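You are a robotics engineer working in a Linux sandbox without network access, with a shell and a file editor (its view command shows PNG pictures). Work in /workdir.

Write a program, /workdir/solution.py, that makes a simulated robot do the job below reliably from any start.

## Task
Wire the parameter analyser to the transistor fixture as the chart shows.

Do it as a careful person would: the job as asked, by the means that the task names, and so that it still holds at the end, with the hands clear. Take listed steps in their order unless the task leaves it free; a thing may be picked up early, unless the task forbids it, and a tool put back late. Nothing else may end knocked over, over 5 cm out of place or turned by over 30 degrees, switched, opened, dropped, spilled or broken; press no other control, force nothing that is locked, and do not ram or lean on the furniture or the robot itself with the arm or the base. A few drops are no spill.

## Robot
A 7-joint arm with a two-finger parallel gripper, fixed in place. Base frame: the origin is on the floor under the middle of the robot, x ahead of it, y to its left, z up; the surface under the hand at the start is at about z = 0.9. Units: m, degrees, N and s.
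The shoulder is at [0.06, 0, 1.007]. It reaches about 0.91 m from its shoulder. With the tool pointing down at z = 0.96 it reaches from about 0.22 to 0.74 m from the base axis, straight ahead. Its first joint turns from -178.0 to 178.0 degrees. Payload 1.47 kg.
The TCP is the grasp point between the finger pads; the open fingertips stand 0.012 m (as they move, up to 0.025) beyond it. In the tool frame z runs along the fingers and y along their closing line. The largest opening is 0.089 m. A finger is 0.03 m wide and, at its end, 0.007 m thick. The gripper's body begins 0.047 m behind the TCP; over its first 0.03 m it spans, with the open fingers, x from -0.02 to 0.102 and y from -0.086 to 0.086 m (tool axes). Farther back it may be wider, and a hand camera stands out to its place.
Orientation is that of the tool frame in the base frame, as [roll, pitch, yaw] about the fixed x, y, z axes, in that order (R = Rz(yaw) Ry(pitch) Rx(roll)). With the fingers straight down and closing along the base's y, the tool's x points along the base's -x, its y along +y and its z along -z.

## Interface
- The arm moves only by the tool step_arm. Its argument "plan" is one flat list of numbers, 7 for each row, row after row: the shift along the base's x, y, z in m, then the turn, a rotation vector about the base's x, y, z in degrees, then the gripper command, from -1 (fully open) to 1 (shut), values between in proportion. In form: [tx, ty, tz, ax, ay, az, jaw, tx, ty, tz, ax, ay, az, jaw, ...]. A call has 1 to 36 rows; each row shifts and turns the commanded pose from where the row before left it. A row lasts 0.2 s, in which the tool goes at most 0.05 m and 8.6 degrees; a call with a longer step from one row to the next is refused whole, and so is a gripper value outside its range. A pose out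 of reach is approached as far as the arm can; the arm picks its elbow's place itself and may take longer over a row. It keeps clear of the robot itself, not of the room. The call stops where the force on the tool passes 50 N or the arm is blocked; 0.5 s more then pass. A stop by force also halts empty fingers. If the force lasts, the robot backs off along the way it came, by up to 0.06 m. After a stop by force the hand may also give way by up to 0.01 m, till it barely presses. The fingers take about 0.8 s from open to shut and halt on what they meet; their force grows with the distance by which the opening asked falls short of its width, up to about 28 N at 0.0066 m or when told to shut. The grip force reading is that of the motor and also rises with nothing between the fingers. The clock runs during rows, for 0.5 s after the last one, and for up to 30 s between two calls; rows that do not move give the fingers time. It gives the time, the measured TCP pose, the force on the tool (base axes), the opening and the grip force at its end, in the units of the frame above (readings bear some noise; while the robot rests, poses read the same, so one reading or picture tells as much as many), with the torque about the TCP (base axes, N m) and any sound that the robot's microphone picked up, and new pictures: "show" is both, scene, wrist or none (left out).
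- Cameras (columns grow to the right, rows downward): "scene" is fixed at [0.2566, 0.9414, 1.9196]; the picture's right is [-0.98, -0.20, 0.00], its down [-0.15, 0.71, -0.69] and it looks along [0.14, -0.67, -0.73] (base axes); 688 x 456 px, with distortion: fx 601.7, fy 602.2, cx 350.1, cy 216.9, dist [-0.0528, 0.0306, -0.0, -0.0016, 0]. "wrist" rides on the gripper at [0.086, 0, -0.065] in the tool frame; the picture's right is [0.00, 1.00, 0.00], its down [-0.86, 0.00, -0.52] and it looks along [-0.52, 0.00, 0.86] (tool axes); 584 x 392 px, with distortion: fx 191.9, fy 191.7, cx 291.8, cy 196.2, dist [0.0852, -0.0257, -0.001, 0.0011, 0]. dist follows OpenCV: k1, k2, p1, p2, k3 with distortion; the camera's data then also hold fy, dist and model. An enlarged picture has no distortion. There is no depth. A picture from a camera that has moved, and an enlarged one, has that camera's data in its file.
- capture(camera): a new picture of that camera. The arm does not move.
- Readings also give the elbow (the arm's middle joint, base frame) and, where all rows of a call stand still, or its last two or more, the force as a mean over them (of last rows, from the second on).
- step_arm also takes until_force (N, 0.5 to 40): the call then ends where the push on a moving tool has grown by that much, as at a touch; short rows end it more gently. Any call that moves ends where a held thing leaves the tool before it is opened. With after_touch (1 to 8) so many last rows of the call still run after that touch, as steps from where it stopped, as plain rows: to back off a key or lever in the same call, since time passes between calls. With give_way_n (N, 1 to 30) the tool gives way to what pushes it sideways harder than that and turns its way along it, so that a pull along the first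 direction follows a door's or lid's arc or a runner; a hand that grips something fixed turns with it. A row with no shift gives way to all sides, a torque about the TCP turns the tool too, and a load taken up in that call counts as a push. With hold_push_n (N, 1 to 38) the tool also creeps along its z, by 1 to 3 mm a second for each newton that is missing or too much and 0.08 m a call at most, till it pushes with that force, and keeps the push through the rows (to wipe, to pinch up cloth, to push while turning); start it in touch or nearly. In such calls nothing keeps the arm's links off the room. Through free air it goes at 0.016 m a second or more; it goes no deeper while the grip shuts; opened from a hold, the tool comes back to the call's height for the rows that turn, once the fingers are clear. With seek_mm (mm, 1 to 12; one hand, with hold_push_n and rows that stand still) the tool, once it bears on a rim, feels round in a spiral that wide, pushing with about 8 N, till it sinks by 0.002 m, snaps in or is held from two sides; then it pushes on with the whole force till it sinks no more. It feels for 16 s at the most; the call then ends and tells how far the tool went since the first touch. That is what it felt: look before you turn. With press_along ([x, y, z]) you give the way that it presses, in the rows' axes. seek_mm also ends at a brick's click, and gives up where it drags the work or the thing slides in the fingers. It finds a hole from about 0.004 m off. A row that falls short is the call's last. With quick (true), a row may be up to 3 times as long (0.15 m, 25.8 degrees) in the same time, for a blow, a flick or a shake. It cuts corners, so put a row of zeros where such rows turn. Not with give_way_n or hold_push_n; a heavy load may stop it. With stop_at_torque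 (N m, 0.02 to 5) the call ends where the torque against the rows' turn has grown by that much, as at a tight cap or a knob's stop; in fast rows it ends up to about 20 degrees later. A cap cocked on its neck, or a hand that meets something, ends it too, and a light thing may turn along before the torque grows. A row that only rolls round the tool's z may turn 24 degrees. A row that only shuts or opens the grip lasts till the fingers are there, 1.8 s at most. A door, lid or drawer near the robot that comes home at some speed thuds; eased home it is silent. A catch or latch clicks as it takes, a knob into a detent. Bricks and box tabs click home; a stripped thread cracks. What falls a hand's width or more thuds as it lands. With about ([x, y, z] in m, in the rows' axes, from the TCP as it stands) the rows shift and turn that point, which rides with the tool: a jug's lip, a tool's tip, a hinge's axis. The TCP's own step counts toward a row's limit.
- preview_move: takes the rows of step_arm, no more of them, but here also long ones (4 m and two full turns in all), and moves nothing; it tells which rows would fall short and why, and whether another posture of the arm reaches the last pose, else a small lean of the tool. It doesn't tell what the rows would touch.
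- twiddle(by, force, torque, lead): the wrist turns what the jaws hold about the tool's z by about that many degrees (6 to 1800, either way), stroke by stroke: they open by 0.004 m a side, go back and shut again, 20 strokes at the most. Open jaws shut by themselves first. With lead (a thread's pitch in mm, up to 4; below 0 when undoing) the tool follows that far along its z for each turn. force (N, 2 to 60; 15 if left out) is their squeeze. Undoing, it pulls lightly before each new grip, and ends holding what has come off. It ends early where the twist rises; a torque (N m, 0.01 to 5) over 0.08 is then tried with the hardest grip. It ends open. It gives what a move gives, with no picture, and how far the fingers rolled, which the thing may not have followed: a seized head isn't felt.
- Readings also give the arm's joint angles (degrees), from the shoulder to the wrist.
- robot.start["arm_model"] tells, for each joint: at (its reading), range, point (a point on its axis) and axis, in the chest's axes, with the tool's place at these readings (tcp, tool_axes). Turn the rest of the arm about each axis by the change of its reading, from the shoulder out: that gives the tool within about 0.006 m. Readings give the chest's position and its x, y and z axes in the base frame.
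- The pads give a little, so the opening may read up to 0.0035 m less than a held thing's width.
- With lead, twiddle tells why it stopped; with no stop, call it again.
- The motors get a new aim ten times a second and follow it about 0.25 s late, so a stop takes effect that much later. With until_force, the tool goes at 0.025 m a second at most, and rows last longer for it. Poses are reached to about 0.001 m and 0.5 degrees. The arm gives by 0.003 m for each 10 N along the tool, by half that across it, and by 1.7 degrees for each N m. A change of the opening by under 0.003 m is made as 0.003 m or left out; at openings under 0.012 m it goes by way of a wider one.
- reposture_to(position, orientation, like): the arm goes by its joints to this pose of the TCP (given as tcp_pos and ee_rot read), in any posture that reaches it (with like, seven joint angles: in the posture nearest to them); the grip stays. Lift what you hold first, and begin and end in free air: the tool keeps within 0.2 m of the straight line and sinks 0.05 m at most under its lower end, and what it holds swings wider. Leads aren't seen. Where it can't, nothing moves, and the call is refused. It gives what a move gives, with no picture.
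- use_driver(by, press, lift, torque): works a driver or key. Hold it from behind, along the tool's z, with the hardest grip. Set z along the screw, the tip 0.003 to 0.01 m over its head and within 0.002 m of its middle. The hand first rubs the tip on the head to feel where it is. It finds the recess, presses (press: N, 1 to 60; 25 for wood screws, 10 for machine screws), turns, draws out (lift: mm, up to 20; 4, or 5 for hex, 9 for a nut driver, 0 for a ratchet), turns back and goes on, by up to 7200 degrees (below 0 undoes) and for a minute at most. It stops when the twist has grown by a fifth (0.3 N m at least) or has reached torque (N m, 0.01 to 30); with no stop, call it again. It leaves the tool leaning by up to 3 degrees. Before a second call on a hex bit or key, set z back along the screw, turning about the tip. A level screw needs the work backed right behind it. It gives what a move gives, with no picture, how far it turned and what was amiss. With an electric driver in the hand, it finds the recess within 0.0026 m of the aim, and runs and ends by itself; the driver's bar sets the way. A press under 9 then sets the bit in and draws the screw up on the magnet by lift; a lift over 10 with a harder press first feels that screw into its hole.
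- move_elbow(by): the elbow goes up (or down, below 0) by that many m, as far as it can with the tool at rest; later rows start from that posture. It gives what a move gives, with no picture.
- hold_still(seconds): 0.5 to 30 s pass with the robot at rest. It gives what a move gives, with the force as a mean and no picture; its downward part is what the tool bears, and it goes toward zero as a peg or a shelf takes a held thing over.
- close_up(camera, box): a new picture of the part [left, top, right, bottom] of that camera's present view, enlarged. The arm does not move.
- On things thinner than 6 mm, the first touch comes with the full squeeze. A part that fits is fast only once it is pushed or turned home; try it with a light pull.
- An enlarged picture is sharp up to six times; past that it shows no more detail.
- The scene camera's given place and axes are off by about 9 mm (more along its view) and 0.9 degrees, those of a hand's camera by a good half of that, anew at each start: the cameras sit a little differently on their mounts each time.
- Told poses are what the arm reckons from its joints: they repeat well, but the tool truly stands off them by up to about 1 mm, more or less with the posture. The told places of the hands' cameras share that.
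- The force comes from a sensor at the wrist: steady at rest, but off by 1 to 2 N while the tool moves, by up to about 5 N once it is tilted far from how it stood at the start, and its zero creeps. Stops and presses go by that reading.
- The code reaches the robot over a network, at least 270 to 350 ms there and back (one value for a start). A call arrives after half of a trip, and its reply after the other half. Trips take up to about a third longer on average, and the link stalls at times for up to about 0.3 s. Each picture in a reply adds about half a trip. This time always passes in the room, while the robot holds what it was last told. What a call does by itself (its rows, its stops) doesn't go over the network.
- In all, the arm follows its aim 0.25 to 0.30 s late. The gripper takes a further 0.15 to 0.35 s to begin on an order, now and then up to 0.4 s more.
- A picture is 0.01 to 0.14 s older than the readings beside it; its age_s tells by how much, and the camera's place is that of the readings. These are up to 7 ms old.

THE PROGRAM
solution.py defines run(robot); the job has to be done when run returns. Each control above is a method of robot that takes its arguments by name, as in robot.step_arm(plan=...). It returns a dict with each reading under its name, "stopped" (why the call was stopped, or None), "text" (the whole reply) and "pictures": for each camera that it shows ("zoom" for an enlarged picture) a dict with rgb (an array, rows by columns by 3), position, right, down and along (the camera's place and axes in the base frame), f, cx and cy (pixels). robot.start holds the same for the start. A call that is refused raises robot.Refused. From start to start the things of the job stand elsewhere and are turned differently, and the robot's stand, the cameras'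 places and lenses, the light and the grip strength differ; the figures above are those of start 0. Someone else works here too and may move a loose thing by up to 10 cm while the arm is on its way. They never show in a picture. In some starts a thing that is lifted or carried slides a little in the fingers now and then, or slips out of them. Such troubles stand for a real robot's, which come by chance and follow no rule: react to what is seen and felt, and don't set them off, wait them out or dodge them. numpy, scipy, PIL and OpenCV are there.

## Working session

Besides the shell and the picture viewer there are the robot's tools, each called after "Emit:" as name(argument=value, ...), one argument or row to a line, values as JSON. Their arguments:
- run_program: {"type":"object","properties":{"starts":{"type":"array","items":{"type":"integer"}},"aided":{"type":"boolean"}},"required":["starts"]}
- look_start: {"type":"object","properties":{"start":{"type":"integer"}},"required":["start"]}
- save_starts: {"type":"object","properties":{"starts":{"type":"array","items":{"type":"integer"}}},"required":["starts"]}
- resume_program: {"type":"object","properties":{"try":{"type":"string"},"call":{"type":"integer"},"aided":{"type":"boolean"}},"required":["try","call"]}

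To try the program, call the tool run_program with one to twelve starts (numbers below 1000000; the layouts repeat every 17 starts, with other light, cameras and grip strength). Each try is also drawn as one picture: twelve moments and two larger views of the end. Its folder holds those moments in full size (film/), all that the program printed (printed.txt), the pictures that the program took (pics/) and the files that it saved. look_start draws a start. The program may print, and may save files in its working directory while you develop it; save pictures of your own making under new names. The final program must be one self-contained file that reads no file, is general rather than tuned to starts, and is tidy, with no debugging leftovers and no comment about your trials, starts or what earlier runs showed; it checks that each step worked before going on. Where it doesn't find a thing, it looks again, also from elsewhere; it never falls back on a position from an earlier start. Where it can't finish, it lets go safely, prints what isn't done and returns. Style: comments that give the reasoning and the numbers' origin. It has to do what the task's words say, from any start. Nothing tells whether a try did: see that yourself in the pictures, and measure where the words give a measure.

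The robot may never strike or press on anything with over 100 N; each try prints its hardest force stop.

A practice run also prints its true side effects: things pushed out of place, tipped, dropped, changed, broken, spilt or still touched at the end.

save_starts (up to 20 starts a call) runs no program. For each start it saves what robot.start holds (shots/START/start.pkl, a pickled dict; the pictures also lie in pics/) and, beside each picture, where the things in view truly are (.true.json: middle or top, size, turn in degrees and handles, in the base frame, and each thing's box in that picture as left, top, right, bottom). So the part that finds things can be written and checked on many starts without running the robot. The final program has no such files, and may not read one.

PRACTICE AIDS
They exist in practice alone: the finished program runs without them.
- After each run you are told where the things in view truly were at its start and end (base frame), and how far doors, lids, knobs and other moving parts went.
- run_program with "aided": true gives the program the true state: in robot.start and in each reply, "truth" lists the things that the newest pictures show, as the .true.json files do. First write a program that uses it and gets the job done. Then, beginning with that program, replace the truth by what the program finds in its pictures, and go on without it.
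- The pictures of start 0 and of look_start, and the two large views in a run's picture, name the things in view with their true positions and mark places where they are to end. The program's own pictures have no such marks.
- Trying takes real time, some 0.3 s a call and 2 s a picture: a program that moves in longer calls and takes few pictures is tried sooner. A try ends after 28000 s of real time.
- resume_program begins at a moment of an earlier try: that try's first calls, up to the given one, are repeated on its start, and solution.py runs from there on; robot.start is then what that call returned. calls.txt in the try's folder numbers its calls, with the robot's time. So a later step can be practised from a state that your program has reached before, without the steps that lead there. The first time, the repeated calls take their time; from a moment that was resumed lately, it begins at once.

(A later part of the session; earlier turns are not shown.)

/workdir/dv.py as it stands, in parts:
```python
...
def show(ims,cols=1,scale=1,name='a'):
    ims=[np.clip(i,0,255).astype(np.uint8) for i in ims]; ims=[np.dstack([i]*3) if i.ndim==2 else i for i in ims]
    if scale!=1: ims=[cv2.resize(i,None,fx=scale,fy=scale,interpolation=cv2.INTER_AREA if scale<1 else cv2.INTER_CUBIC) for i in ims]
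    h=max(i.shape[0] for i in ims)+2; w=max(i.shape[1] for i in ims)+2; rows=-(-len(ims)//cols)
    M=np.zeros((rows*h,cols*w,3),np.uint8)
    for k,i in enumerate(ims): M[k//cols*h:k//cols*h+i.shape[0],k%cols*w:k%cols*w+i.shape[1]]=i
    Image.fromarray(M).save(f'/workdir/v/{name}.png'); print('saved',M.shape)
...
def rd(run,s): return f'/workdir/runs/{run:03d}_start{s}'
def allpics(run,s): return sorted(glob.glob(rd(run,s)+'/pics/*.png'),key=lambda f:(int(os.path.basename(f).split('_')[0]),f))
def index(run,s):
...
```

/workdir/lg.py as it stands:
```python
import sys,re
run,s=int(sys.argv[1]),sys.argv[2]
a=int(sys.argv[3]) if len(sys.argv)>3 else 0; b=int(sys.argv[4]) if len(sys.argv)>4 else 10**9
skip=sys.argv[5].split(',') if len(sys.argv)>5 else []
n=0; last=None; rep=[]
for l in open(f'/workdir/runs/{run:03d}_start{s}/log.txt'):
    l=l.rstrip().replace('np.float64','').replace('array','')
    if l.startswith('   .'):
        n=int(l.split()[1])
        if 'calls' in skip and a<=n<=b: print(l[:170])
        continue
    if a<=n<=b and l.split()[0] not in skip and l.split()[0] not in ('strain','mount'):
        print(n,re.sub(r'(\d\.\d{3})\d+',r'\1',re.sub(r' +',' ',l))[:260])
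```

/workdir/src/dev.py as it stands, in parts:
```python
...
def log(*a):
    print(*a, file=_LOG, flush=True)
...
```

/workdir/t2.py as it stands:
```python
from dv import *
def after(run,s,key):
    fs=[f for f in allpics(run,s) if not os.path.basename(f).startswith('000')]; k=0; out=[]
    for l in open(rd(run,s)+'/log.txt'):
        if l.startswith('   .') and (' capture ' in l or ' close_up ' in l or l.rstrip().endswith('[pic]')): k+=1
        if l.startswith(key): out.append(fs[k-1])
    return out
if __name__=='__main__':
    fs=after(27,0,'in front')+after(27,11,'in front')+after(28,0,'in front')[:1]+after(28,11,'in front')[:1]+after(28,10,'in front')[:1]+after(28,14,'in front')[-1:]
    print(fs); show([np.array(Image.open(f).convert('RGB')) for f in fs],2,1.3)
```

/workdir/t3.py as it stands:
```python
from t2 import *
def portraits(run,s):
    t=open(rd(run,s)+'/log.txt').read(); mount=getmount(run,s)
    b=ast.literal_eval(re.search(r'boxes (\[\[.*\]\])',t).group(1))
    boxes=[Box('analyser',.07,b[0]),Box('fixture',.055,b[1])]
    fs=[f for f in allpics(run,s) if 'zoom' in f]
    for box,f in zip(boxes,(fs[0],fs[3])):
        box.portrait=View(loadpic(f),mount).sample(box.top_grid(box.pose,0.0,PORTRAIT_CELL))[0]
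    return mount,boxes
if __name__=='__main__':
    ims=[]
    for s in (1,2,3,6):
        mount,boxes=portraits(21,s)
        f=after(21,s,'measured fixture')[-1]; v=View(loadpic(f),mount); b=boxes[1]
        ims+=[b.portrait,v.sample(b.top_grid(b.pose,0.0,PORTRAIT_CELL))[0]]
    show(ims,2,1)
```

```bash
cd /workdir && cat > sm.py <<'EOF'
import sys,re,glob
run=int(sys.argv[1]); starts=sys.argv[2:] or sorted([d.split('start')[1] for d in glob.glob(f'/workdir/runs/{run:03d}_start*')],key=int)
SH={'the fingers did not get hold of the lead':'nohold','the lead slipped out':'SLIP','the arm was stopped':'STOPPED'}
for s in starts:
    n=0; out=[]; cur=None
    for l in open(f'/workdir/runs/{run:03d}_start{s}/log.txt'):
        w=l.split()
        if not w: continue
        if w[0]=='.': 
            n=int(w[1])
            if 'pop' in l: out.append(f'POP@{n}')
            if 'thud' in l: out.append(f'THUD@{n}')
            continue
        if w[0]=='=====':
            key=(w[1][:3]+w[2][0].upper()+w[3]) if w[1]!='slide' else 'slide'
            out.append(f'| {key}@{n}' if key!=cur else f',{n}'); cur=key
        elif w[0]=='TROUBLE':
            t=' '.join(w[1:]); out.append(SH.get(t,t.replace('the plug did not go into the ','').replace('analyser: ','').replace('fixture: ','')[:30]))
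        elif w[0]=='relocate': out.append('reloc')
        elif w[0]=='cord': out.append('cord')
        elif w[0]=='push' and w[1]!='seated': out.append(w[1][0])
        elif w[0]=='measured': 
            v=re.findall(r'-?\d+\.\d*',l); out.append(f'M{w[1][0]}({float(v[0]):.3f},{float(v[1]):.3f},{float(v[3]):.0f})')
        elif w[0]=='stands' and out and out[-1]!='INSPECT': out.append('INSPECT'); cur=None
    t=' '.join(out).replace(' ,',',')
    t=re.sub(r'(\| \w+@\d+ )+(?=\||INSPECT)',lambda m:'|'+'.'*m.group(0).count('|')+' ',t)
    print(s,':',t[:int(1500)],'\n')
EOF
python3 sm.py 32
```

```text
17 : |. | bluF3@42 Mf(0.664,-0.219,7) Mf(0.664,-0.219,7) | slide@106 Mf(0.612,-0.210,5),130 Mf(0.640,-0.212,6) Mf(0.640,-0.212,6) |.... | yelF5@270 s | blaF6@315 Ma(0.603,0.104,12) | whiA6@347 reloc,363 s |. | yelA4@437 reloc,454 SLIP,468 Ma(0.586,0.083,22) Mf(0.644,-0.221,6) SLIP,488 Ma(0.559,0.076,33) Mf(0.645,-0.223,6) reloc,510 nohold,526 reloc cord nohold |. | bluA2@572 reloc,588 | oraA1@616 reloc,632 |. | yelA4@690 s INSPECT | blaA5@747 reloc nohold,760 reloc the black cord is out of reach,770 reloc nohold,783 reloc the black cord is out of reach,793 reloc nohold,806 reloc the black cord is out of reach,816 reloc nohold,829 reloc the black cord is out of reach,839 reloc nohold,852 reloc the black cord is out of reach,862 reloc nohold,875 reloc the black cord is out of reach,885 reloc nohold,898 reloc the black cord is out of reach,908 reloc nohold,921 reloc the black cord is out of reach,931 reloc nohold,944 reloc the black cord is out of reach INSPECT 

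21 : | oraF0@42 s |... | whiF4@173 reloc,189 |. | blaF6@288 Ma(0.643,0.197,17) | whiA6@322 reloc cord nohold,340 reloc cord nohold,366 reloc cord,396 reloc cord,418 reloc cord nohold,436 reloc cord |. | yelA4@489 reloc,506 SLIP,520 Ma(0.629,0.188,23) there is no room to pinch the ,593 there is no room to pinch the ,662 there is no room to pinch the ,731 there is no room to pinch the  | greA3@800 cord,835 m s |.. | redA0@947 s |. | yelA4@1024 reloc,1040 s s INSPECT 

22 : |.. | redF2@97 s |... | blaF6@226 s | whiA6@268 reloc,288 s | blaA5@332 reloc nohold,356 reloc there is no room to pinch the ,369 reloc there is no room to pinch the ,404 reloc,420 s |... | oraA1@548 s |. INSPECT 

24 : |..... | yelF5@183 reloc,203 | blaF6@236 s s | whiA6@295 s |..... | redA0@489 m s INSPECT 

25 : |.... | whiF4@155 reloc nohold,168 reloc there is no room to pinch the ,181 reloc SLIP,195 reloc SLIP,209 reloc nohold,222 reloc there is no room to pinch the  | yelF5@235 reloc,251 |.. | blaA5@339 THUD@351 m m | yelA4@385 reloc,401 s |. | bluA2@477 reloc,493 reloc,509 reloc,525 reloc,541 reloc,558 reloc | oraA1@574 s s | redA0@637 m m m m m m m missed,715 |. | bluA2@777 reloc,793 reloc,809 reloc,825 reloc,841 reloc,857 reloc,873 reloc,889 reloc,905 reloc,922 reloc,938 reloc,954 reloc INSPECT | blaA5@984 reloc nohold,1019 reloc there is no room to pinch the ,1058 reloc there is no room to pinch the ,1088 reloc nohold,1130 reloc nohold,1159 reloc cord nohold | bluA2@1205 reloc,1221 reloc,1237 reloc,1254 reloc nohold,1267 reloc,1283 reloc | blaA5@1299 nohold,1338 reloc nohold,1369 reloc there is no room to pinch the ,1406 reloc nohold,1441 reloc there is no room to pinch the ,1480 reloc there is no room to pinch the  | bluA2@1518 reloc cord,1540 reloc,1556 reloc,1572 reloc,1588 reloc,1605 reloc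 cord | blaA5@1627 reloc nohold,1661 reloc there is no room to pinch the ,1700 reloc nohold,1731 reloc there is no room to pinch the ,1765 reloc nohold,1804 reloc there is no room to pinch the  | bluA2@1838 reloc cord,1860 reloc,1876 reloc nohold,1889 reloc cord,1911 reloc,1927 reloc nohold INSPECT 

26 : |. | greF1@71 s |.. | whiF4@172 s | yelF5@216 reloc,232 |... | yelA4@345 reloc,361 |.... INSPECT | blaA5@521 reloc nohold,534 reloc the black cord is out of reach,544 reloc nohold,557 reloc the black cord is out of reach,567 reloc nohold,580 reloc the black cord is out of reach,590 reloc nohold,603 reloc the black cord is out of reach,613 reloc nohold,626 reloc the black cord is out of reach,636 reloc nohold,649 reloc the black cord is out of reach,659 reloc nohold,672 reloc the black cord is out of reach,682 reloc nohold,695 reloc the black cord is out of reach,705 reloc nohold,718 reloc the black cord is out of reach INSPECT 

27 :  

28 : |. | bluF3@42 Mf(0.696,-0.152,6) Mf(0.696,-0.152,6) | slide@103 Mf(0.649,-0.143,4),127 Mf(0.679,-0.143,4) Mf(0.678,-0.144,4) |.... | yelF5@270 reloc,290 | blaF6@324 s | whiA6@371 nohold,381 reloc cord,402 m s | blaA5@453 reloc there is no room to pinch the ,474 reloc,490 s s s stuck,564 m m m m m m m missed,636 s | yelA4@681 reloc,697 s |.... INSPECT 

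29 : |. | greF1@70 s s | redF2@126 s s |... | blaF6@264 m m m m m m m missed,336 | whiA6@364 reloc,380 | blaA5@407 reloc,423 | yelA4@453 s |. | bluA2@526 THUD@538 SLIP,540 m m m m m m m missed,618 m m m m m m m missed,695 reloc,711 m m s s s stuck,796 reloc |. | redA0@840 Ma(0.625,0.181,-0) cord nohold,875 Ma(0.625,0.181,-0) cord,917 Ma(0.625,0.181,-0) cord,966 Ma(0.625,0.181,-0) cord,1013 Ma(0.625,0.181,-0) cord,1060 Ma(0.625,0.181,-0) cord | bluA2@1095 reloc,1111 reloc,1127 reloc,1143 reloc,1159 reloc,1175 reloc | redA0@1191 Ma(0.625,0.181,-0) cord,1226 m m m m s s s stuck,1333 nohold,1349 reloc cord,1371 reloc,1387 nohold | bluA2@1403 reloc,1419 reloc,1435 reloc,1451 reloc,1467 s | redA0@1512 Ma(0.625,0.181,-0) cord,1551 Ma(0.625,0.181,-0) cord,1590 reloc nohold,1604 Ma(0.625,0.180,-0) reloc cord,1649 reloc,1670 reloc INSPECT | blaA5@1701 reloc nohold,1714 reloc there is no room to pinch the ,1727 reloc there is no room to pinch the ,1740 reloc the black cord is out of reach,1750 reloc there is no room to pinch the ,1763 reloc nohold | redA0@1776 Ma(0.625,0.181,-0) cord,1819 reloc,1835 reloc,1851 m m m m m m m missed,1930 reloc,1946 m m s s s stuck | blaA5@2026 reloc the black cord is out of reach,2036 reloc there is no room to pinch the ,2049 reloc there is no room to pinch the ,2062 reloc there is no room to pinch the ,2075 reloc nohold,2088 reloc the black cord is out of reach | redA0@2098 m m m m m m m missed,2172 m m s s s stuck,2251 m m m m m m m missed,2325 m m m m m m m 

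30 : |. | greF1@72 s s s stuck,138 s s s stuck,205 s |... | yelF5@332 reloc,348 s s | blaF6@408 reloc,424 reloc cord,445 s s | whiA6@502 s | blaA5@547 reloc there is no room to pinch the ,564 reloc there is no room to pinch the ,581 reloc there is no room to pinch the ,598 reloc there is no room to pinch the ,615 reloc there is no room to pinch the ,628 reloc there is no room to pinch the  | yelA4@653 reloc,669 s s |. | bluA2@761 s s | oraA1@822 s |. | blaA5@895 reloc there is no room to pinch the ,916 reloc nohold,926 reloc there is no room to pinch the ,963 Ma(0.625,0.180,-0) reloc there is no room to pinch the ,1004 reloc nohold,1033 reloc nohold,1050 reloc the black cord is out of reach,1064 reloc nohold,1081 reloc the black cord is out of reach,1095 reloc nohold,1112 reloc there is no room to pinch the ,1141 reloc the black cord is out of reach INSPECT 

31 : |. | bluF3@42 m s s s POP@109 stuck,115 Mf(0.663,-0.142,-0) Mf(0.723,-0.140,5) | slide@184 Mf(0.721,-0.141,6) Mf(0.721,-0.141,6) the fixture is stuck,220 Mf(0.651,-0.141,2) Mf(0.651,-0.141,2),252 Mf(0.678,-0.144,3) Mf(0.678,-0.144,3) |. | greF1@309 m |. | whiF4@376 s | yelF5@421 reloc,441 |.. | blaA5@536 reloc there is no room to pinch the ,549 reloc there is no room to pinch the ,566 reloc there is no room to pinch the ,579 reloc,595 | yelA4@624 reloc,640 blocked,661 nohold,677 reloc cord,699 reloc,716 nohold |.. | oraA1@788 s | redA0@834 s | yelA4@880 nohold,896 reloc cord,918 reloc,934 nohold,950 reloc cord nohold,968 Ma(0.675,0.180,0) reloc,989 nohold,1005 reloc cord,1026 Ma(0.675,0.180,0) Mf(0.679,-0.144,3) nohold,1082 Ma(0.675,0.180,0) reloc cord,1131 nohold,1147 Ma(0.675,0.180,0) reloc cord Ma(0.675,0.180,0) INSPECT 

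32 : |. | greF1@70 s |. | bluF3@142 m m m m m m m missed,220 |. | yelF5@276 reloc,292 | blaF6@321 reloc,337 THUD@338 reloc POP@345 there is no room to pinch the ,350 Mf(0.693,-0.233,-15) reloc cord,375 reloc,391 s |. | blaA5@465 reloc,481 m m s s s stuck,559 s s s stuck,624 reloc,640 s | yelA4@686 reloc,702 reloc,718 |.... INSPECT | oraF0@877 the orange lead was not found,915 there is no room to pinch the ,957 the orange lead was not found,994 there is no room to pinch the ,1027 there is no room to pinch the ,1072 there is no room to pinch the  | blaF6@1105 nohold,1141 reloc there is no room to pinch the ,1172 reloc there is no room to pinch the ,1202 reloc nohold,1231 reloc there is no room to pinch the ,1254 reloc there is no room to pinch the  | oraF0@1271 the orange lead was not found,1308 the orange lead was not found,1337 there is no room to pinch the ,1378 there is no room to pinch the ,1415 the orange lead was not found,1452 the orange lead was not found | blaF6@1489 reloc nohold,1517 the black cord is out of reach,1570 reloc there is no room to pinch the ,1593 reloc there is no room to pinch the ,1628 reloc nohold,1648 reloc there is no room to pinch the  | oraF0@1684 there is no room to pinch the ,1717 the orange lead was not found,1750 the orange lead was not found,1783 there is no room to pinch the ,1824 there is no room to pinch the ,1869 the orange lead was not found | blaF6@1914 reloc there is no room to pinch the ,1945 reloc nohold,1965 reloc there is no room to pi 
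```

```bash
cd /workdir; python3 lg.py 32 27 0 1000 x | cut -c1-150 | head -8; grep -h "^stands" runs/032_*/log.txt | python3 -c "
import sys,re,collections
import numpy as np
D=collections.defaultdict(list)
for l in sys.stdin:
    w=l.replace('[',' ').replace(']',' ').split()
    D[(w[1],w[3],float(w[5])>=0.7)].append([float(x) for x in w[4:9]])
for k in sorted(D):
    a=np.array(D[k]); print(k,len(a),'share',np.percentile(a[:,0],[0,10,50,100]).round(2),'bare',np.percentile(a[:,1],[0,50,100]).round(2),'tone',np.median(a[:,2:],0).round(2))
"; cat > t8.py <<'EOF'
from t3 import *
fs=[f for f in allpics(32,27) if not f.split('/')[-1].startswith('000')]
print([os.path.basename(f) for f in fs])
fs=fs[7:9]+after(32,26,'stands analyser 5')[-1:]+after(32,30,'stands analyser 5')[-1:]
show([np.array(Image.open(f).convert('RGB')) for f in fs],2,1)
EOF
python3 t8.py
```

```text
17 boxes [[0.625, 0.130, 0.970, -0.080, -0.000], [0.613, -0.194, 0.955, 1.219, -0.001]] table 0.899 az 1.075
20 chart analyser [3 2 0 1 2 1 2] [0.31 0.1 0.99 1. 0.98 0.69 0.83] [0.22 0.05 0.28 0.43 0.28 0.14 0.18]
20 chart fixture [0 5 2 0 3 1 5] [0. 0.04 0.95 0.97 0.99 0.96 0.97] [0. 0.06 0.36 0.62 0.78 0.43 0.25]
20 chart analyser [2 0 1 2 1 2 5] [0.1 0.99 1. 0.98 0.69 0.83 0.97] [0.05 0.28 0.43 0.28 0.14 0.18 0.79]
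20 chart fixture [5 2 0 3 1 5 6] [0.04 0.95 0.97 0.99 0.96 0.97 0.97] [0.06 0.36 0.62 0.78 0.43 0.25 0.49]
20 chart analyser [0 1 2 1 2 5 6] [0.99 1. 0.98 0.69 0.83 0.97 0.96] [0.28 0.43 0.28 0.14 0.18 0.79 0.83]
20 chart fixture [2 0 3 1 5 6 4] [0.95 0.97 0.99 0.96 0.97 0.97 0.96] [0.36 0.62 0.78 0.43 0.25 0.49 0.34]
23 chart analyser [4 2 0 1 2 1 2] [0.28 0.07 0.99 1. 0.99 0.71 0.83] [0. 0.03 0.28 0.39 0.31 0.15 0.21]
('analyser', 'black', False) 7 share [0.51 0.52 0.87 1.  ] bare [0.47 0.6  0.66] tone [0.26 0.26 0.24]
('analyser', 'black', True) 51 share [0.19 0.23 0.38 1.  ] bare [0.71 0.97 0.98] tone [1.19 1.16 1.07]
('analyser', 'blue', False) 14 share [0.41 0.41 0.99 1.  ] bare [0.27 0.43 0.62] tone [0.3  0.63 0.95]
('analyser', 'blue', True) 33 share [0. 0. 0. 0.] bare [0.96 0.97 0.98] tone [1.2  1.18 1.07]
('analyser', 'green', False) 16 share [0.41 0.45 0.94 1.  ] bare [0.25 0.51 0.67] tone [0.28 0.71 0.38]
('analyser', 'green', True) 33 share [0. 0. 0. 0.] bare [0.95 0.96 0.97] tone [1.22 1.2  1.1 ]
('analyser', 'orange', False) 16 share [0.99 0.99 1.   1.  ] bare [0.09 0.34 0.54] tone [1.34 0.68 0.24]
('analyser', 'orange', True) 33 share [0. 0. 0. 0.] bare [0.96 0.97 0.98] tone [1.18 1.17 1.06]
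('analyser', 'red', False) 14 share [0.98 0.99 1.   1.  ] bare [0.43 0.48 0.66] tone [1.15 0.33 0.28]
('analyser', 'red', True) 33 share [0. 0. 0. 0.] bare [0.97 0.97 0.98] tone [1.18 1.17 1.06]
('analyser', 'white', False) 16 share [0.49 0.58 0.92 1.  ] bare [0.06 0.18 0.34] tone [1.29 1.28 1.16]
('analyser', 'white', True) 33 share [0.47 0.49 0.63 0.81] bare [0.96 0.97 0.98] tone [1.25 1.24 1.12]
('analyser', 'yellow', False) 15 share [0.67 0.81 1.   1.  ] bare [0.09 0.25 0.35] tone [1.25 1.06 0.17]
('analyser', 'yellow', True) 33 share [0. 0. 0. 0.] bare [0.97 0.97 0.98] tone [1.23 1.22 1.1 ]
('fixture', 'black', False) 14 share [0.89 1.   1.   1.  ] bare [0.65 0.67 0.69] tone [0.19 0.2  0.24]
('fixture', 'black', True) 38 share [0.15 0.19 0.32 1.  ] bare [0.7  0.98 0.99] tone [0.26 0.5  0.82]
('fixture', 'blue', False) 16 share [0.43 0.49 0.92 1.  ] bare [0.   0.15 0.39] tone [0.2  0.59 0.95]
('fixture', 'blue', True) 33 share [0.48 0.5  0.6  0.7 ] bare [0.96 0.98 0.99] tone [0.35 0.54 0.81]
('fixture', 'green', False) 16 share [0.48 0.55 0.98 1.  ] bare [0.   0.39 0.52] tone [0.19 0.69 0.38]
('fixture', 'green', True) 33 share [0. 0. 0. 0.] bare [0.97 0.98 0.99] tone [0.37 0.54 0.81]
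('fixture', 'orange', False) 14 share [0.45 0.58 0.75 1.  ] bare [0.   0.06 0.18] tone [1.13 0.56 0.19]
('fixture', 'orange', True) 36 share [0. 0. 0. 0.] bare [0.88 0.98 0.99] tone [0.36 0.53 0.79]
('fixture', 'red', False) 16 share [0.4  0.58 0.8  1.  ] bare [0.   0.16 0.33] tone [0.95 0.21 0.21]
('fixture', 'red', True) 33 share [0. 0. 0. 0.] bare [0.97 0.98 0.99] tone [0.36 0.54 0.81]
('fixture', 'white', False) 16 share [0.63 0.74 0.98 1.  ] bare [0.   0.08 0.15] tone [1.27 1.27 1.2 ]
('fixture', 'white', True) 33 share [0.   0.   0.01 0.05] bare [0.97 0.98 0.99] tone [0.27 0.5  0.82]
('fixture', 'yellow', False) 16 share [0.65 1.   1.   1.  ] bare [0.   0.08 0.13] tone [1.3  1.1  0.17]
('fixture', 'yellow', True) 33 share [0. 0. 0. 0.] bare [0.97 0.98 0.99] tone [0.27 0.51 0.81]
['004_wrist.png', '006_zoom.png', '009_zoom.png', '011_zoom.png', '015_zoom.png', '018_zoom.png', '020_zoom.png', '024_wrist.png', '025_zoom.png', '028_wrist.png', '029_zoom.png', '031_wrist.png', '032_zoom.png', '035_wrist.png', '036_zoom.png', '038_wrist.png', '039_zoom.png', '042_wrist.png', '043_zoom.png', '045_wrist.png', '046_zoom.png', '049_wrist.png', '050_zoom.png', '052_wrist.png', '053_zoom.png']
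saved (788, 1172, 3)
```

View /workdir/v/a.png

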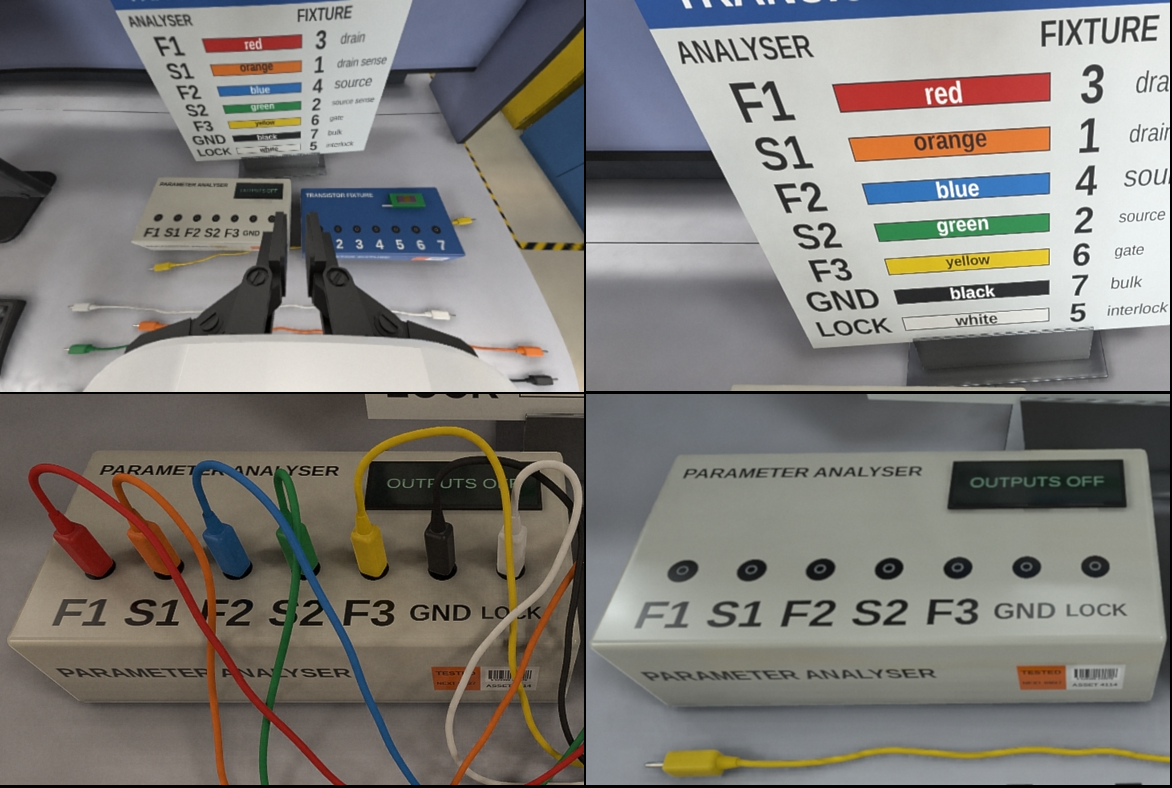

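```bash
cd /workdir && cat > t8.py <<'EOF'
from t3 import *
m,b=portraits(32,27)
ims=[b[0].portrait, np.array(Image.open([f for f in allpics(32,27) if 'zoom' in f][0]))]
for s,key in ((17,'yellow fixture'),(21,'yellow fixture')):
    secs=index(32,s); k=[i for i,x in enumerate(secs) if x[0].startswith(key)][0]
    ims+=[np.array(Image.open(secs[k][2][0])),np.array(Image.open(secs[k+1][2][0]))]
show(ims,2,1)
EOF
python3 t8.py; python3 lg.py 32 17 270 316 calls,rough,others | cut -c1-150 | head -40
```

```text
saved (1182, 1172, 3)
   . 270 step 481.7 [0.5596, -0.2886, 1.1605] F [-0.5, -0.2, -0.3] w 0.0241 q [-27, 6, -16, 88, 40, 74, 101]
270 ===== yellow fixture 5
   . 271 repo 485.6 [0.3797, 0.0001, 1.2602] F [-0.4, 0.0, -0.1] w 0.0241 q [0, -45, 0, 117, 0, 77, 0]
   . 272 step 487.2 [0.3798, 0.0001, 1.2602] F [-0.1, 0.0, 0.1] w 0.0119 q [0, -45, 0, 117, 0, 77, 0]
   . 273 capture wrist
   . 274 close_up wrist
   . 275 repo 492.1 [0.4175, 0.0395, 1.2601] F [-0.1, 0.8, 0.3] w 0.0119 q [1, -8, 22, 81, -28, 115, 99]
   . 276 step 495.0 [0.5447, -0.24, 1.0179] F [0.1, 0.7, 0.5] w 0.0119 q [-13, 4, -2, 109, -34, 60, 87]
   . 277 close_up wrist
277 close [(([ 0.545, -0.277, 0.908]), (-88.5), 0.95)]
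277 take [ 0.545 -0.277 0.900] az -58 tilt 50 roll 0 open 0.034
   . 278 step 499.5 [0.5358, -0.261, 0.9493] F [-0.3, 0.9, -0.2] w 0.034 q [-19, 0, -6, 132, -84, 24, 106]
   . 279 step 502.5 [0.5361, -0.2607, 0.9274] F [-0.3, 1.3, 0.5] w 0.034 q [-19, 2, -6, 132, -89, 24, 112] stopped in row 10: the force on the tool ch
279 landed 0.2
   . 280 step 503.6 [0.5362, -0.2608, 0.928] F [-0.4, 1.1, 0.2] w 0.034 q [-19, 2, -6, 132, -89, 24, 112]
   . 281 step 505.3 [0.5364, -0.2603, 0.9285] F [0.2, 2.2, 0.8] w 0.0133 q [-19, 2, -6, 132, -89, 24, 112]  [pic]
281 width 0.013
281 tip [13.260 0. 49.639]
   . 282 step 511.0 [0.6304, -0.2826, 1.064] F [-5.4, 15.8, -6.6] w 0.0133 q [-23, 18, -17, 87, 46, 65, 96]
   . 283 step 514.2 [0.6288, -0.2925, 1.014] F [-1.8, 4.6, -1.5] w 0.0133 q [-23, 20, -17, 93, 50, 58, 91]
   . 284 close_up wrist
284 hover score 0.93 off -0.2 0.1
   . 285 step 515.8 [0.6282, -0.2953, 1.0092] F [-2.5, 6.5, -2.1] w 0.0133 q [-23, 20, -16, 93, 50, 58, 90]
   . 286 step 517.9 [0.6277, -0.2947, 0.9986] F [-1.6, 1.9, -0.9] w 0.0133 q [-23, 20, -16, 94, 51, 57, 88] stopped in row 6: the force on the tool ch
   . 287 step 519.0 [0.6284, -0.2957, 0.9978] F [-1.5, 3.5, 0.3] w 0.0133 q [-23, 20, -16, 95, 51, 57, 88]
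   . 288 step 520.0 [0.6296, -0.2949, 0.9954] F [-0.9, 3.6, 1.0] w 0.0133 q [-23, 20, -16, 95, 51, 56, 89]
   . 289 step 521.1 [0.6297, -0.2952, 0.9946] F [-2.1, 5.4, 3.4] w 0.0133 q [-23, 21, -16, 95, 52, 56, 88]
   . 290 step 522.3 [0.6297, -0.2952, 0.9939] F [-3.3, 6.2, 5.5] w 0.0133 q [-23, 21, -16, 95, 52, 56, 88]
   . 291 step 523.4 [0.6295, -0.2953, 0.992] F [-4.1, 6.5, 6.2] w 0.0133 q [-23, 21, -16, 95, 52, 56, 88]
   . 292 step 524.4 [0.6294, -0.2954, 0.9912] F [-4.6, 6.9, 8.4] w 0.0133 q [-23, 21, -16, 95, 52, 56, 88]
   . 293 step 525.6 [0.6294, -0.2953, 0.991] F [-3.2, 6.7, 10.2] w 0.0133 q [-23, 21, -16, 96, 52, 55, 88]
   . 294 step 526.6 [0.6294, -0.2952, 0.991] F [-4.5, 7.5, 13.6] w 0.0133 q [-23, 21, -16, 96, 52, 55, 88]
   . 295 step 527.9 [0.6293, -0.2954, 0.9907] F [-3.0, 6.7, 15.4] w 0.0133 q [-23, 21, -16, 96, 52, 55, 88]
   . 296 step 529.0 [0.6294, -0.2955, 0.9907] F [-3.7, 6.6, 18.9] w 0.0133 q [-23, 21, -16, 95, 52, 56, 88]
296 push stuck touch 0.998 0.8:2.4(3,1.0) 3.2:3.1(3,0.5) 4.0:5.5(1,0.0) 4.7:7.6(1,0.3) 6.6:8.3(2,0.3) 7.4:10.5(2,0.2) 7.6:12.3(1,0.4) 7.6:15.7(2,0.4) 
   . 297 step 530.1 [0.6288, -0.2955, 0.9895] F [0.8, 4.2, 6.6] w 0.0133 q [-23, 21, -16, 96, 53, 56, 87]
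   . 298 step 531.2 [0.6289, -0.2956, 0.9895] F [-0.2, 4.3, 4.3] w 0.0133 q [-24, 21, -16, 96, 53, 56, 87]
   . 299 close_up wrist
   . 300 step 534.0 [0.6288, -0.2954, 0.9895] F [-0.4, -0.3, -0.2] w 0.0207 q [-23, 21, -16, 96, 53, 56, 87]
   . 301 step 535.2 [0.6271, -0.2979, 0.9913] F [-1.7, 2.0, -1.7] w 0.0218 q [-23, 21, -16, 95, 52, 56, 88]
```

View /workdir/v/a.png

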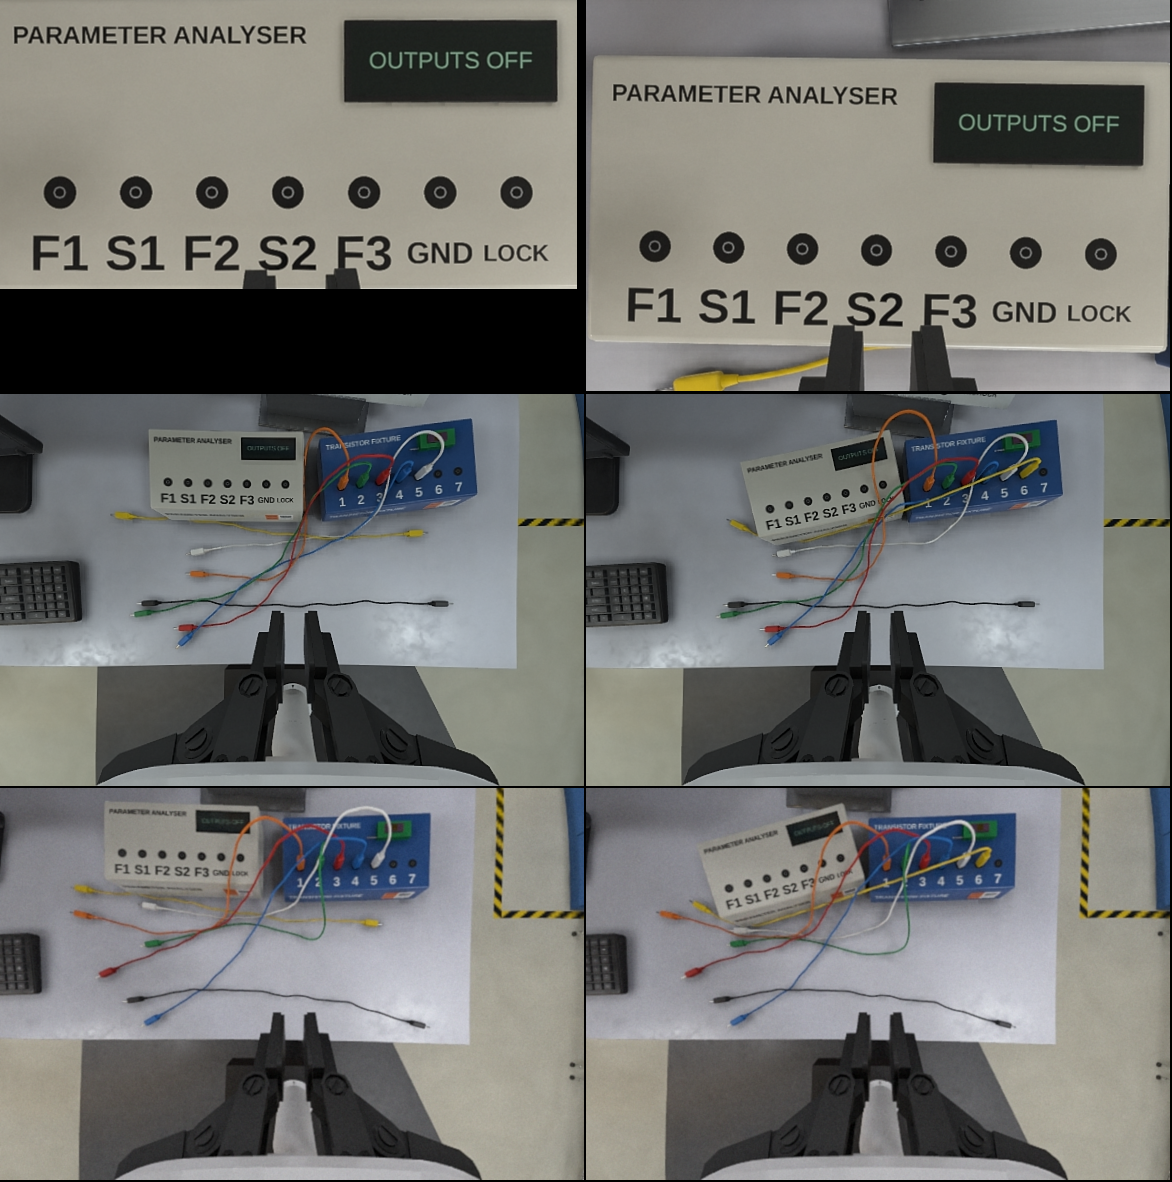

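```bash
cd /workdir && cat >> t2.py <<'EOF'

def bycall(run,s):
    "call number -> picture file"
    fs=[f for f in allpics(run,s) if not os.path.basename(f).startswith('000')]; k=0; out={}
    for l in open(rd(run,s)+'/log.txt'):
        if l.startswith('   .') and (' capture ' in l or ' close_up ' in l or l.rstrip().endswith('[pic]')):
            if k<len(fs): out[int(l.split()[1])]=fs[k]
            k+=1
    return out
def between(run,s,a,b): return [f for n,f in bycall(run,s).items() if a<=n<=b]
def im(f,crop=None):
    a=np.array(Image.open(f).convert('RGB'))
    return a if crop is None else cv2.resize(a[crop[1]:crop[3],crop[0]:crop[2]],(584,392),interpolation=cv2.INTER_CUBIC)
EOF
cat > t8.py <<'EOF'
from t2 import *
ims=[]
for s,a,b in ((25,637,714),(29,264,335),(32,142,219),(28,564,635)):
    fs=between(32,s,a,b)[2:]; print([os.path.basename(f) for f in fs])
    ims+=[im(fs[0]),im(fs[1],(232,190,352,271)),im(fs[2]),im(fs[3])]
show(ims,4,0.66)
EOF
python3 t8.py; for x in "25 637 714" "29 264 335" "32 142 219" "28 564 635"; do python3 lg.py 32 $x rough,others,push,TROUBLE | cut -c1-100 | tr '\n' ';'; echo; done
```

```text
['701_zoom.png', '705_wrist.png', '708_zoom.png', '766_zoom.png']
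['312_zoom.png', '317_wrist.png', '320_zoom.png', '373_zoom.png']
['178_zoom.png', '183_wrist.png', '187_zoom.png', '247_zoom.png']
['627_zoom.png', '632_wrist.png', '635_zoom.png', '687_zoom.png']
saved (1044, 1548, 3)
637 ===== red analyser 0;644 close [(([0.463, 0.440, 0.908]), (100.0), 0.96)];644 take [0.463 0.440 0.900] az 100 tilt 50 roll 0 open 0.022;646 landed 0.6;648 width 0.013;648 tip [12.78 -0. 50.553];651 hover score 0.96 off 0.3 0.4;
264 ===== black fixture 6;271 close [(([ 0.381, -0.393, 0.908]), (-88.6), 0.85)];271 take [ 0.381 -0.393 0.900] az -89 tilt 50 roll 0 open 0.022;273 landed 0.3;275 width 0.013;275 tip [13.342 -0. 50.116];278 hover score 0.89 off -0.7 -0.2;
142 ===== blue fixture 3;149 close [(([ 0.399, -0.323 , 0.908]), (-114.5), 0.97)];149 take [ 0.399 -0.323 0.900] az -115 tilt 50 roll 0 open 0.022;151 landed 0.4;153 width 0.013;153 tip [13.019 0. 50.843];156 hover score 0.94 off 0.5 0.0;
564 ===== black analyser 5;571 close [(([0.375, 0.217, 0.908]), (136.0), 0.83)];571 take [0.375 0.217 0.900] az 136 tilt 50 roll 0 open 0.022;573 landed 0.3;575 width 0.013;575 tip [12.176 -0. 48.752];578 hover score 0.51 off -0.4 -0.2;
```

View /workdir/v/a.png

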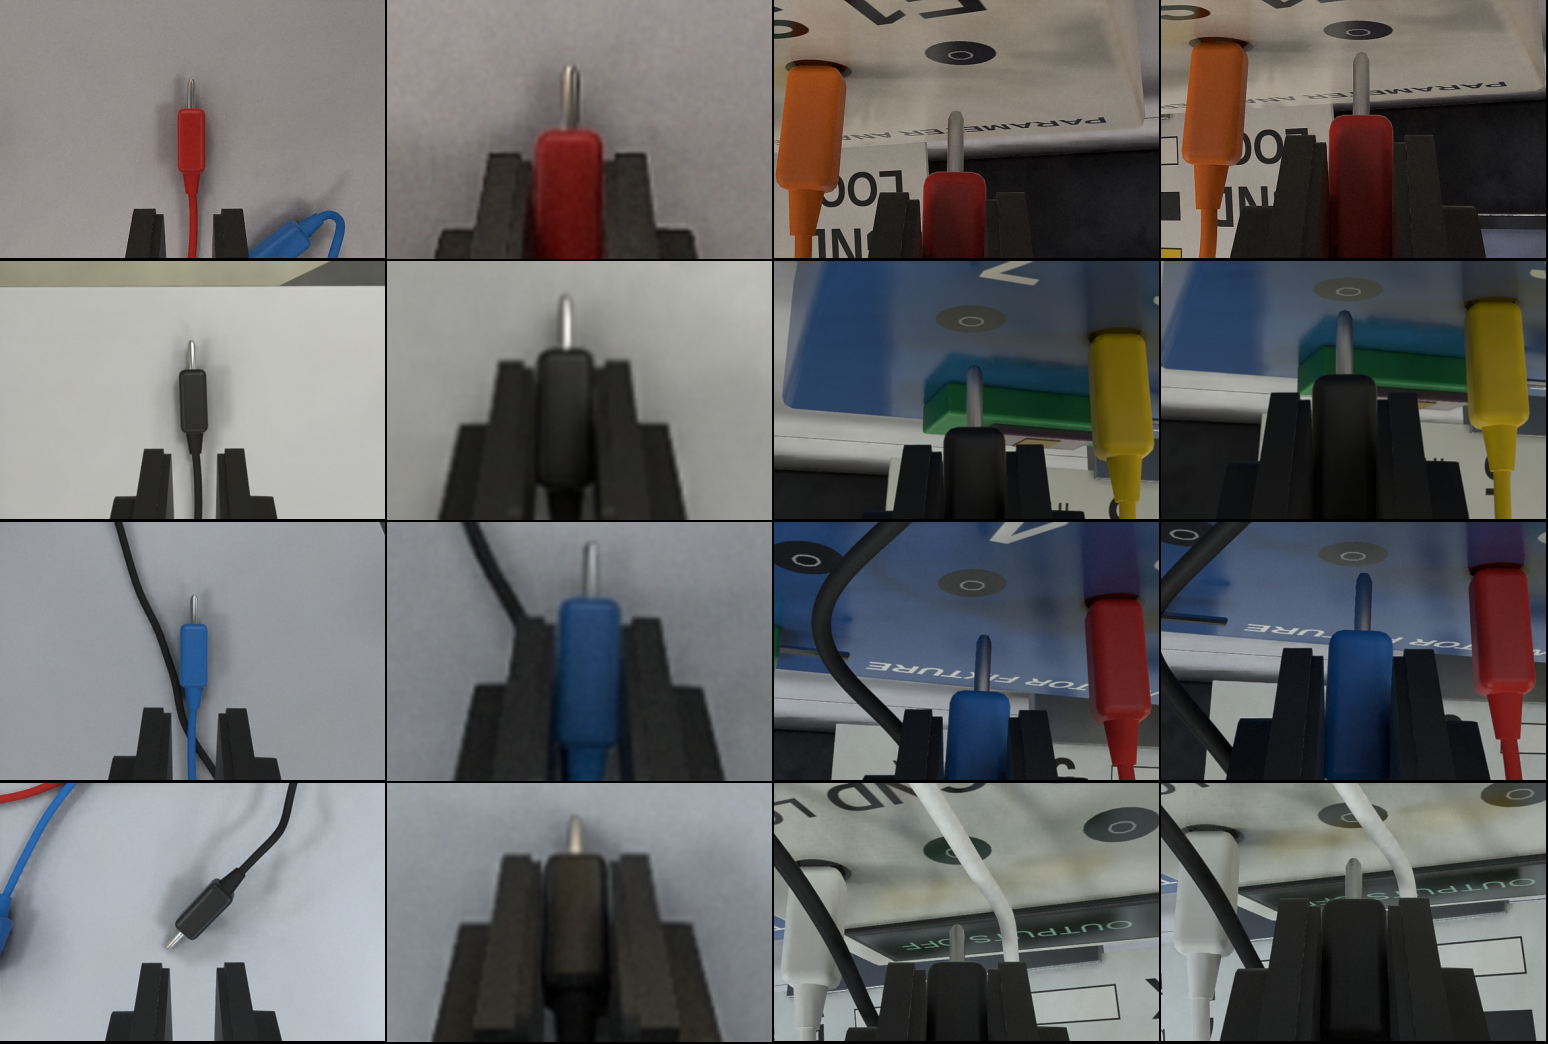

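```bash
cd /workdir && for x in "25 637 776" "29 264 363" "32 142 250"; do python3 lg.py 32 $x rough,others,TROUBLE,close,take,landed,width | cut -c1-230 ; echo; done
```

```text
637 ===== red analyser 0
648 tip [12.78 -0. 50.553]
651 hover score 0.96 off 0.3 0.4
657 push missed touch 1.013 -3.7:3.3(1,0.5) -3.6:5.4(2,0.6) -3.6:8.1(1,0.7) -3.7:10.3(2,0.7)
665 push missed touch 1.017 0.3:3.9(1,0.3) 0.1:6.4(2,0.5) 0.2:7.6(1,0.3) 0.2:10.6(1,0.6)
673 push missed touch 1.017 0.1:2.6(1,0.2) 0.2:5.5(2,0.3) 0.1:7.5(2,0.5) 0.1:10.3(2,0.3)
681 push missed touch 1.017 0.0:3.3(1,0.2) 0.1:5.6(1,0.1) 0.0:7.7(2,0.8) 0.1:11.0(3,0.5)
689 push missed touch 1.017 0.1:3.2(0,0.3) 0.2:6.4(1,0.2) 0.1:8.2(2,0.4) 0.2:10.7(1,0.5)
697 push missed touch 1.017 0.2:3.0(0,0.2) 0.2:6.6(2,0.5) 0.1:7.9(1,0.5) 0.2:11.0(1,0.2)
705 push missed touch 1.017 0.1:2.8(1,0.3) -0.1:5.8(1,0.5) 0.0:7.1(0,0.3) -0.2:10.5(1,0.6)
715 ===== red analyser 0
726 tip [13.628 0. 50.432]
729 hover score 0.96 off 0.3 0.2
742 push seated touch 1.015 -1.2:3.8(1,0.1) 2.2:3.1(0,0.3) 2.4:4.7(0,0.1) 5.2:4.9(1,0.4) 5.6:6.6(1,0.1) 6.0:8.6(1,0.2) 6.5:10.6(1,0.3) 7.1:12.5(1,0.5) 7.6:14.0(0,0.2) 7.6:16.9(1,0.4) 10.9:15.9(0,0.4)
746 ===== white fixture 4
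757 tip [12.399 -0. 48.278]
760 hover score 0.82 off 0.2 0.1
773 push seated touch 0.999 1.0:2.0(0,0.3) 2.0:3.4(1,0.3) 2.8:5.7(1,0.5) 5.2:5.4(0,0.5) 6.4:8.7(4,0.2) 6.7:10.0(2,0.1) 7.5:13.0(2,0.2) 7.7:13.7(1,0.5) 7.9:16.5(1,0.4) 8.4:18.7(2,0.3) 11.6:18.4(0,0.3)

264 ===== black fixture 6
275 tip [13.342 -0. 50.116]
278 hover score 0.89 off -0.7 -0.2
283 push missed touch 1.003 0.0:3.7(1,0.3) 0.2:8.9(4,0.2) 0.2:11.6(3,0.5)
291 push missed touch 0.998 0.1:1.7(2,0.2) 0.3:7.1(3,0.3) 2.0:7.5(2,0.5) 2.0:11.4(1,0.5)
298 push missed touch 1.003 0.0:3.3(1,0.3) 0.1:8.9(4,0.0) 0.1:11.4(3,0.3)
305 push missed touch 1.003 0.0:4.0(1,0.0) 0.1:9.3(4,0.2) 0.0:12.1(2,0.3)
312 push missed touch 1.003 0.1:3.6(1,0.1) 0.1:8.7(1,0.2) 0.1:12.0(3,0.4)
319 push missed touch 1.003 0.0:4.1(1,0.1) 0.1:8.7(2,0.1) 0.2:11.7(3,0.4)
326 push missed touch 1.003 0.0:4.1(1,0.1) 0.1:9.4(4,0.1) 0.2:12.1(3,0.2)
336 ===== black fixture 6
347 tip [13.407 -0. 50.118]
350 hover score 0.92 off -0.4 -0.3
360 push seated touch 1.002 0.1:3.4(1,0.3) 2.9:2.1(3,0.3) 6.1:2.4(2,0.3) 7.2:5.2(2,0.1) 8.0:6.3(1,0.1) 8.9:9.2(2,0.3) 11.2:8.7(0,0.3) 12.8:9.7(1,0.3)

142 ===== blue fixture 3
153 tip [13.019 0. 50.843]
156 hover score 0.94 off 0.5 0.0
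162 push missed touch 1.004 -0.1:3.0(0,0.3) 0.0:6.0(2,0.2) 0.1:7.8(1,0.3) 0.1:10.8(2,0.5)
170 push missed touch 1.004 0.0:2.9(1,0.2) 0.1:6.1(1,0.2) 0.2:8.5(2,0.3) 0.2:11.6(2,0.6)
178 push missed touch 1.004 0.1:2.8(0,0.3) 0.2:6.0(2,0.1) 0.3:7.8(1,0.3) 0.0:11.2(1,0.6)
186 push missed touch 1.004 0.0:3.5(0,0.2) 0.0:6.4(2,0.4) 0.0:8.1(1,0.2) -0.1:11.3(2,0.5)
194 push missed touch 1.004 0.1:3.0(0,0.1) 0.1:6.4(2,0.2) 0.1:8.2(1,0.3) 0.1:11.4(2,0.4)
202 push missed touch 1.004 0.0:3.0(1,0.2) 0.2:5.7(0,0.2) 0.1:8.8(3,0.3) 0.2:11.0(2,0.3)
210 push missed touch 1.004 0.1:3.0(1,0.2) 0.2:6.5(2,0.2) 0.3:8.0(1,0.5) 0.2:11.4(1,0.8)
220 ===== blue fixture 3
231 tip [12.126 0. 50.405 ]
234 hover score 0.93 off 0.6 0.1
244 push seated touch 0.998 -0.4:2.0(1,0.4) 1.2:2.8(0,0.2) 3.6:3.3(0,0.3) 4.3:5.5(1,0.4) 5.1:7.2(1,0.4) 5.7:8.4(0,0.2) 8.4:9.5(1,0.3) 9.8:9.7(0,0.4)
248 ===== white fixture 4
```

```bash
cd /workdir && cat > pu.py <<'EOF'
import sys,re,glob,numpy as np
run=int(sys.argv[1]); starts=sys.argv[2:] or sorted([d.split('start')[1] for d in glob.glob(f'/workdir/runs/{run:03d}_start*')],key=int)
for s in starts:
    out=[]; box=None
    for l in open(f'/workdir/runs/{run:03d}_start{s}/log.txt'):
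        w=l.split()
        if w and w[0]=='=====' and w[1]!='slide': top=0.9705 if w[2]=='analyser' else 0.9555
        if w and w[0]=='tip':
            t=[float(x) for x in re.findall(r'-?\d+\.\d*',l)]; drop=(t[0]*np.sin(np.radians(40))+t[2]*np.cos(np.radians(40)))/1000; out.append('|')
        if w and w[0]=='push' and w[1]!='missed':
            rec=[[float(x) for x in re.findall(r'-?\d+\.?\d*',r)] for r in w[4:]]
            d0=(top+drop-float(w[3]))*1000
            k=len(rec)-1 if w[1]=='stuck' else max(len(rec)-2,0)
            out.append(f"{w[1][1]}{d0+rec[k][0]:.0f}/{max(r[1] for r in rec):.0f}")
    print(s,' '.join(out).replace('| ','|').replace(' |','|')[:420])
EOF
python3 pu.py 32
```

```text
17 |e11/13|e12/14|e10/14|e13/18|e9/9|t11/21 e11/18|e11/12|t9/20 e9/21|e11/19|||e13/12|e11/11|e10/15|e11/15|t4/22 e11/21
21 |t9/20 e8/18|e10/18|e13/10|e12/16|e10/16|e11/12|e12/18|e10/19||t11/20 e8/18|e10/12|e10/16|t9/20 e9/20|e5/17|t4/19 t13/23 e12/17
22 |e11/9|e11/15|t10/20 e8/19|e10/12|e10/12|e8/18|t10/19 e9/21|t10/20 e8/16|t11/21 e7/20|e11/10|e10/12|e12/12|t11/19 e6/20|e11/13
24 |e10/14|e10/10|e10/11|e10/15|e10/16|e10/11|t9/21 t8/22 e9/22|t10/22 e8/21|e10/19|e5/14|e10/18|e12/9|e10/10|t10/21 e8/15
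25 |e10/18|e10/10|e10/14|e12/11|e9/14|e10/13|e8/18|e8/17|t10/20 e8/21|e12/14|t10/20 t9/23 e9/23||e10/17|e10/19
26 |e10/14|t9/20 e7/21|e10/18|e10/18|t9/20 e6/17|e9/11|e10/13|e9/12|e11/10|e10/18|e9/12|e10/15|e10/12|e10/18
27 
28 |e9/12|e10/13|e10/13|e12/16|e10/19|e12/16|t10/19 e9/21|t7/21 e9/11|t12/20 t7/22 t8/27||t11/19 e8/20|t11/19 e8/19|e9/14|e10/10|e11/12|e11/9
29 |e9/13|t10/22 t9/22 e9/21|t9/21 t10/23 e11/18|e10/10|e9/14|e9/16||e11/10|e10/11|e10/18|t10/20 e7/20|e9/13||||t6/20 t8/23 t9/29|e12/9|t7/22 t9/24 t17/26|t8/20 e7/18||t4/20 t9/26 t10/27||t5/20 t6/24 t7/27|||||||t5/21 t8/25 t7/28|t4/22 t8/24 t8/27||
30 |e9/19|t10/20 t8/22 t8/27|t10/21 t8/22 t8/27|t10/20 e8/20|e12/12|e10/13|e12/18|t10/20 t7/22 e7/18|t9/21 t10/23 e10/22|t10/20 e7/20|t6/20 t14/23 e9/24|e5/16|t10/20 t9/23 e9/22|t10/20 e10/20|e10/13
31 |t10/20 t11/22 t11/27|e10/13|e11/19|e10/17|e13/13|t11/19 e8/18|e13/17|e11/14|e9/14|e11/12||e9/10|e12/15|t10/19 e8/18|t10/21 e10/18
32 |e10/14|t10/20 e8/20|e13/10||e12/10|e10/9|e11/12|t11/20 e5/20|e10/14|t6/23 t8/23 t8/30|t4/22 t10/23 t9/26|t7/19 e12/19|e10/15|e13/10|e10/14|e10/14|e10/11
```

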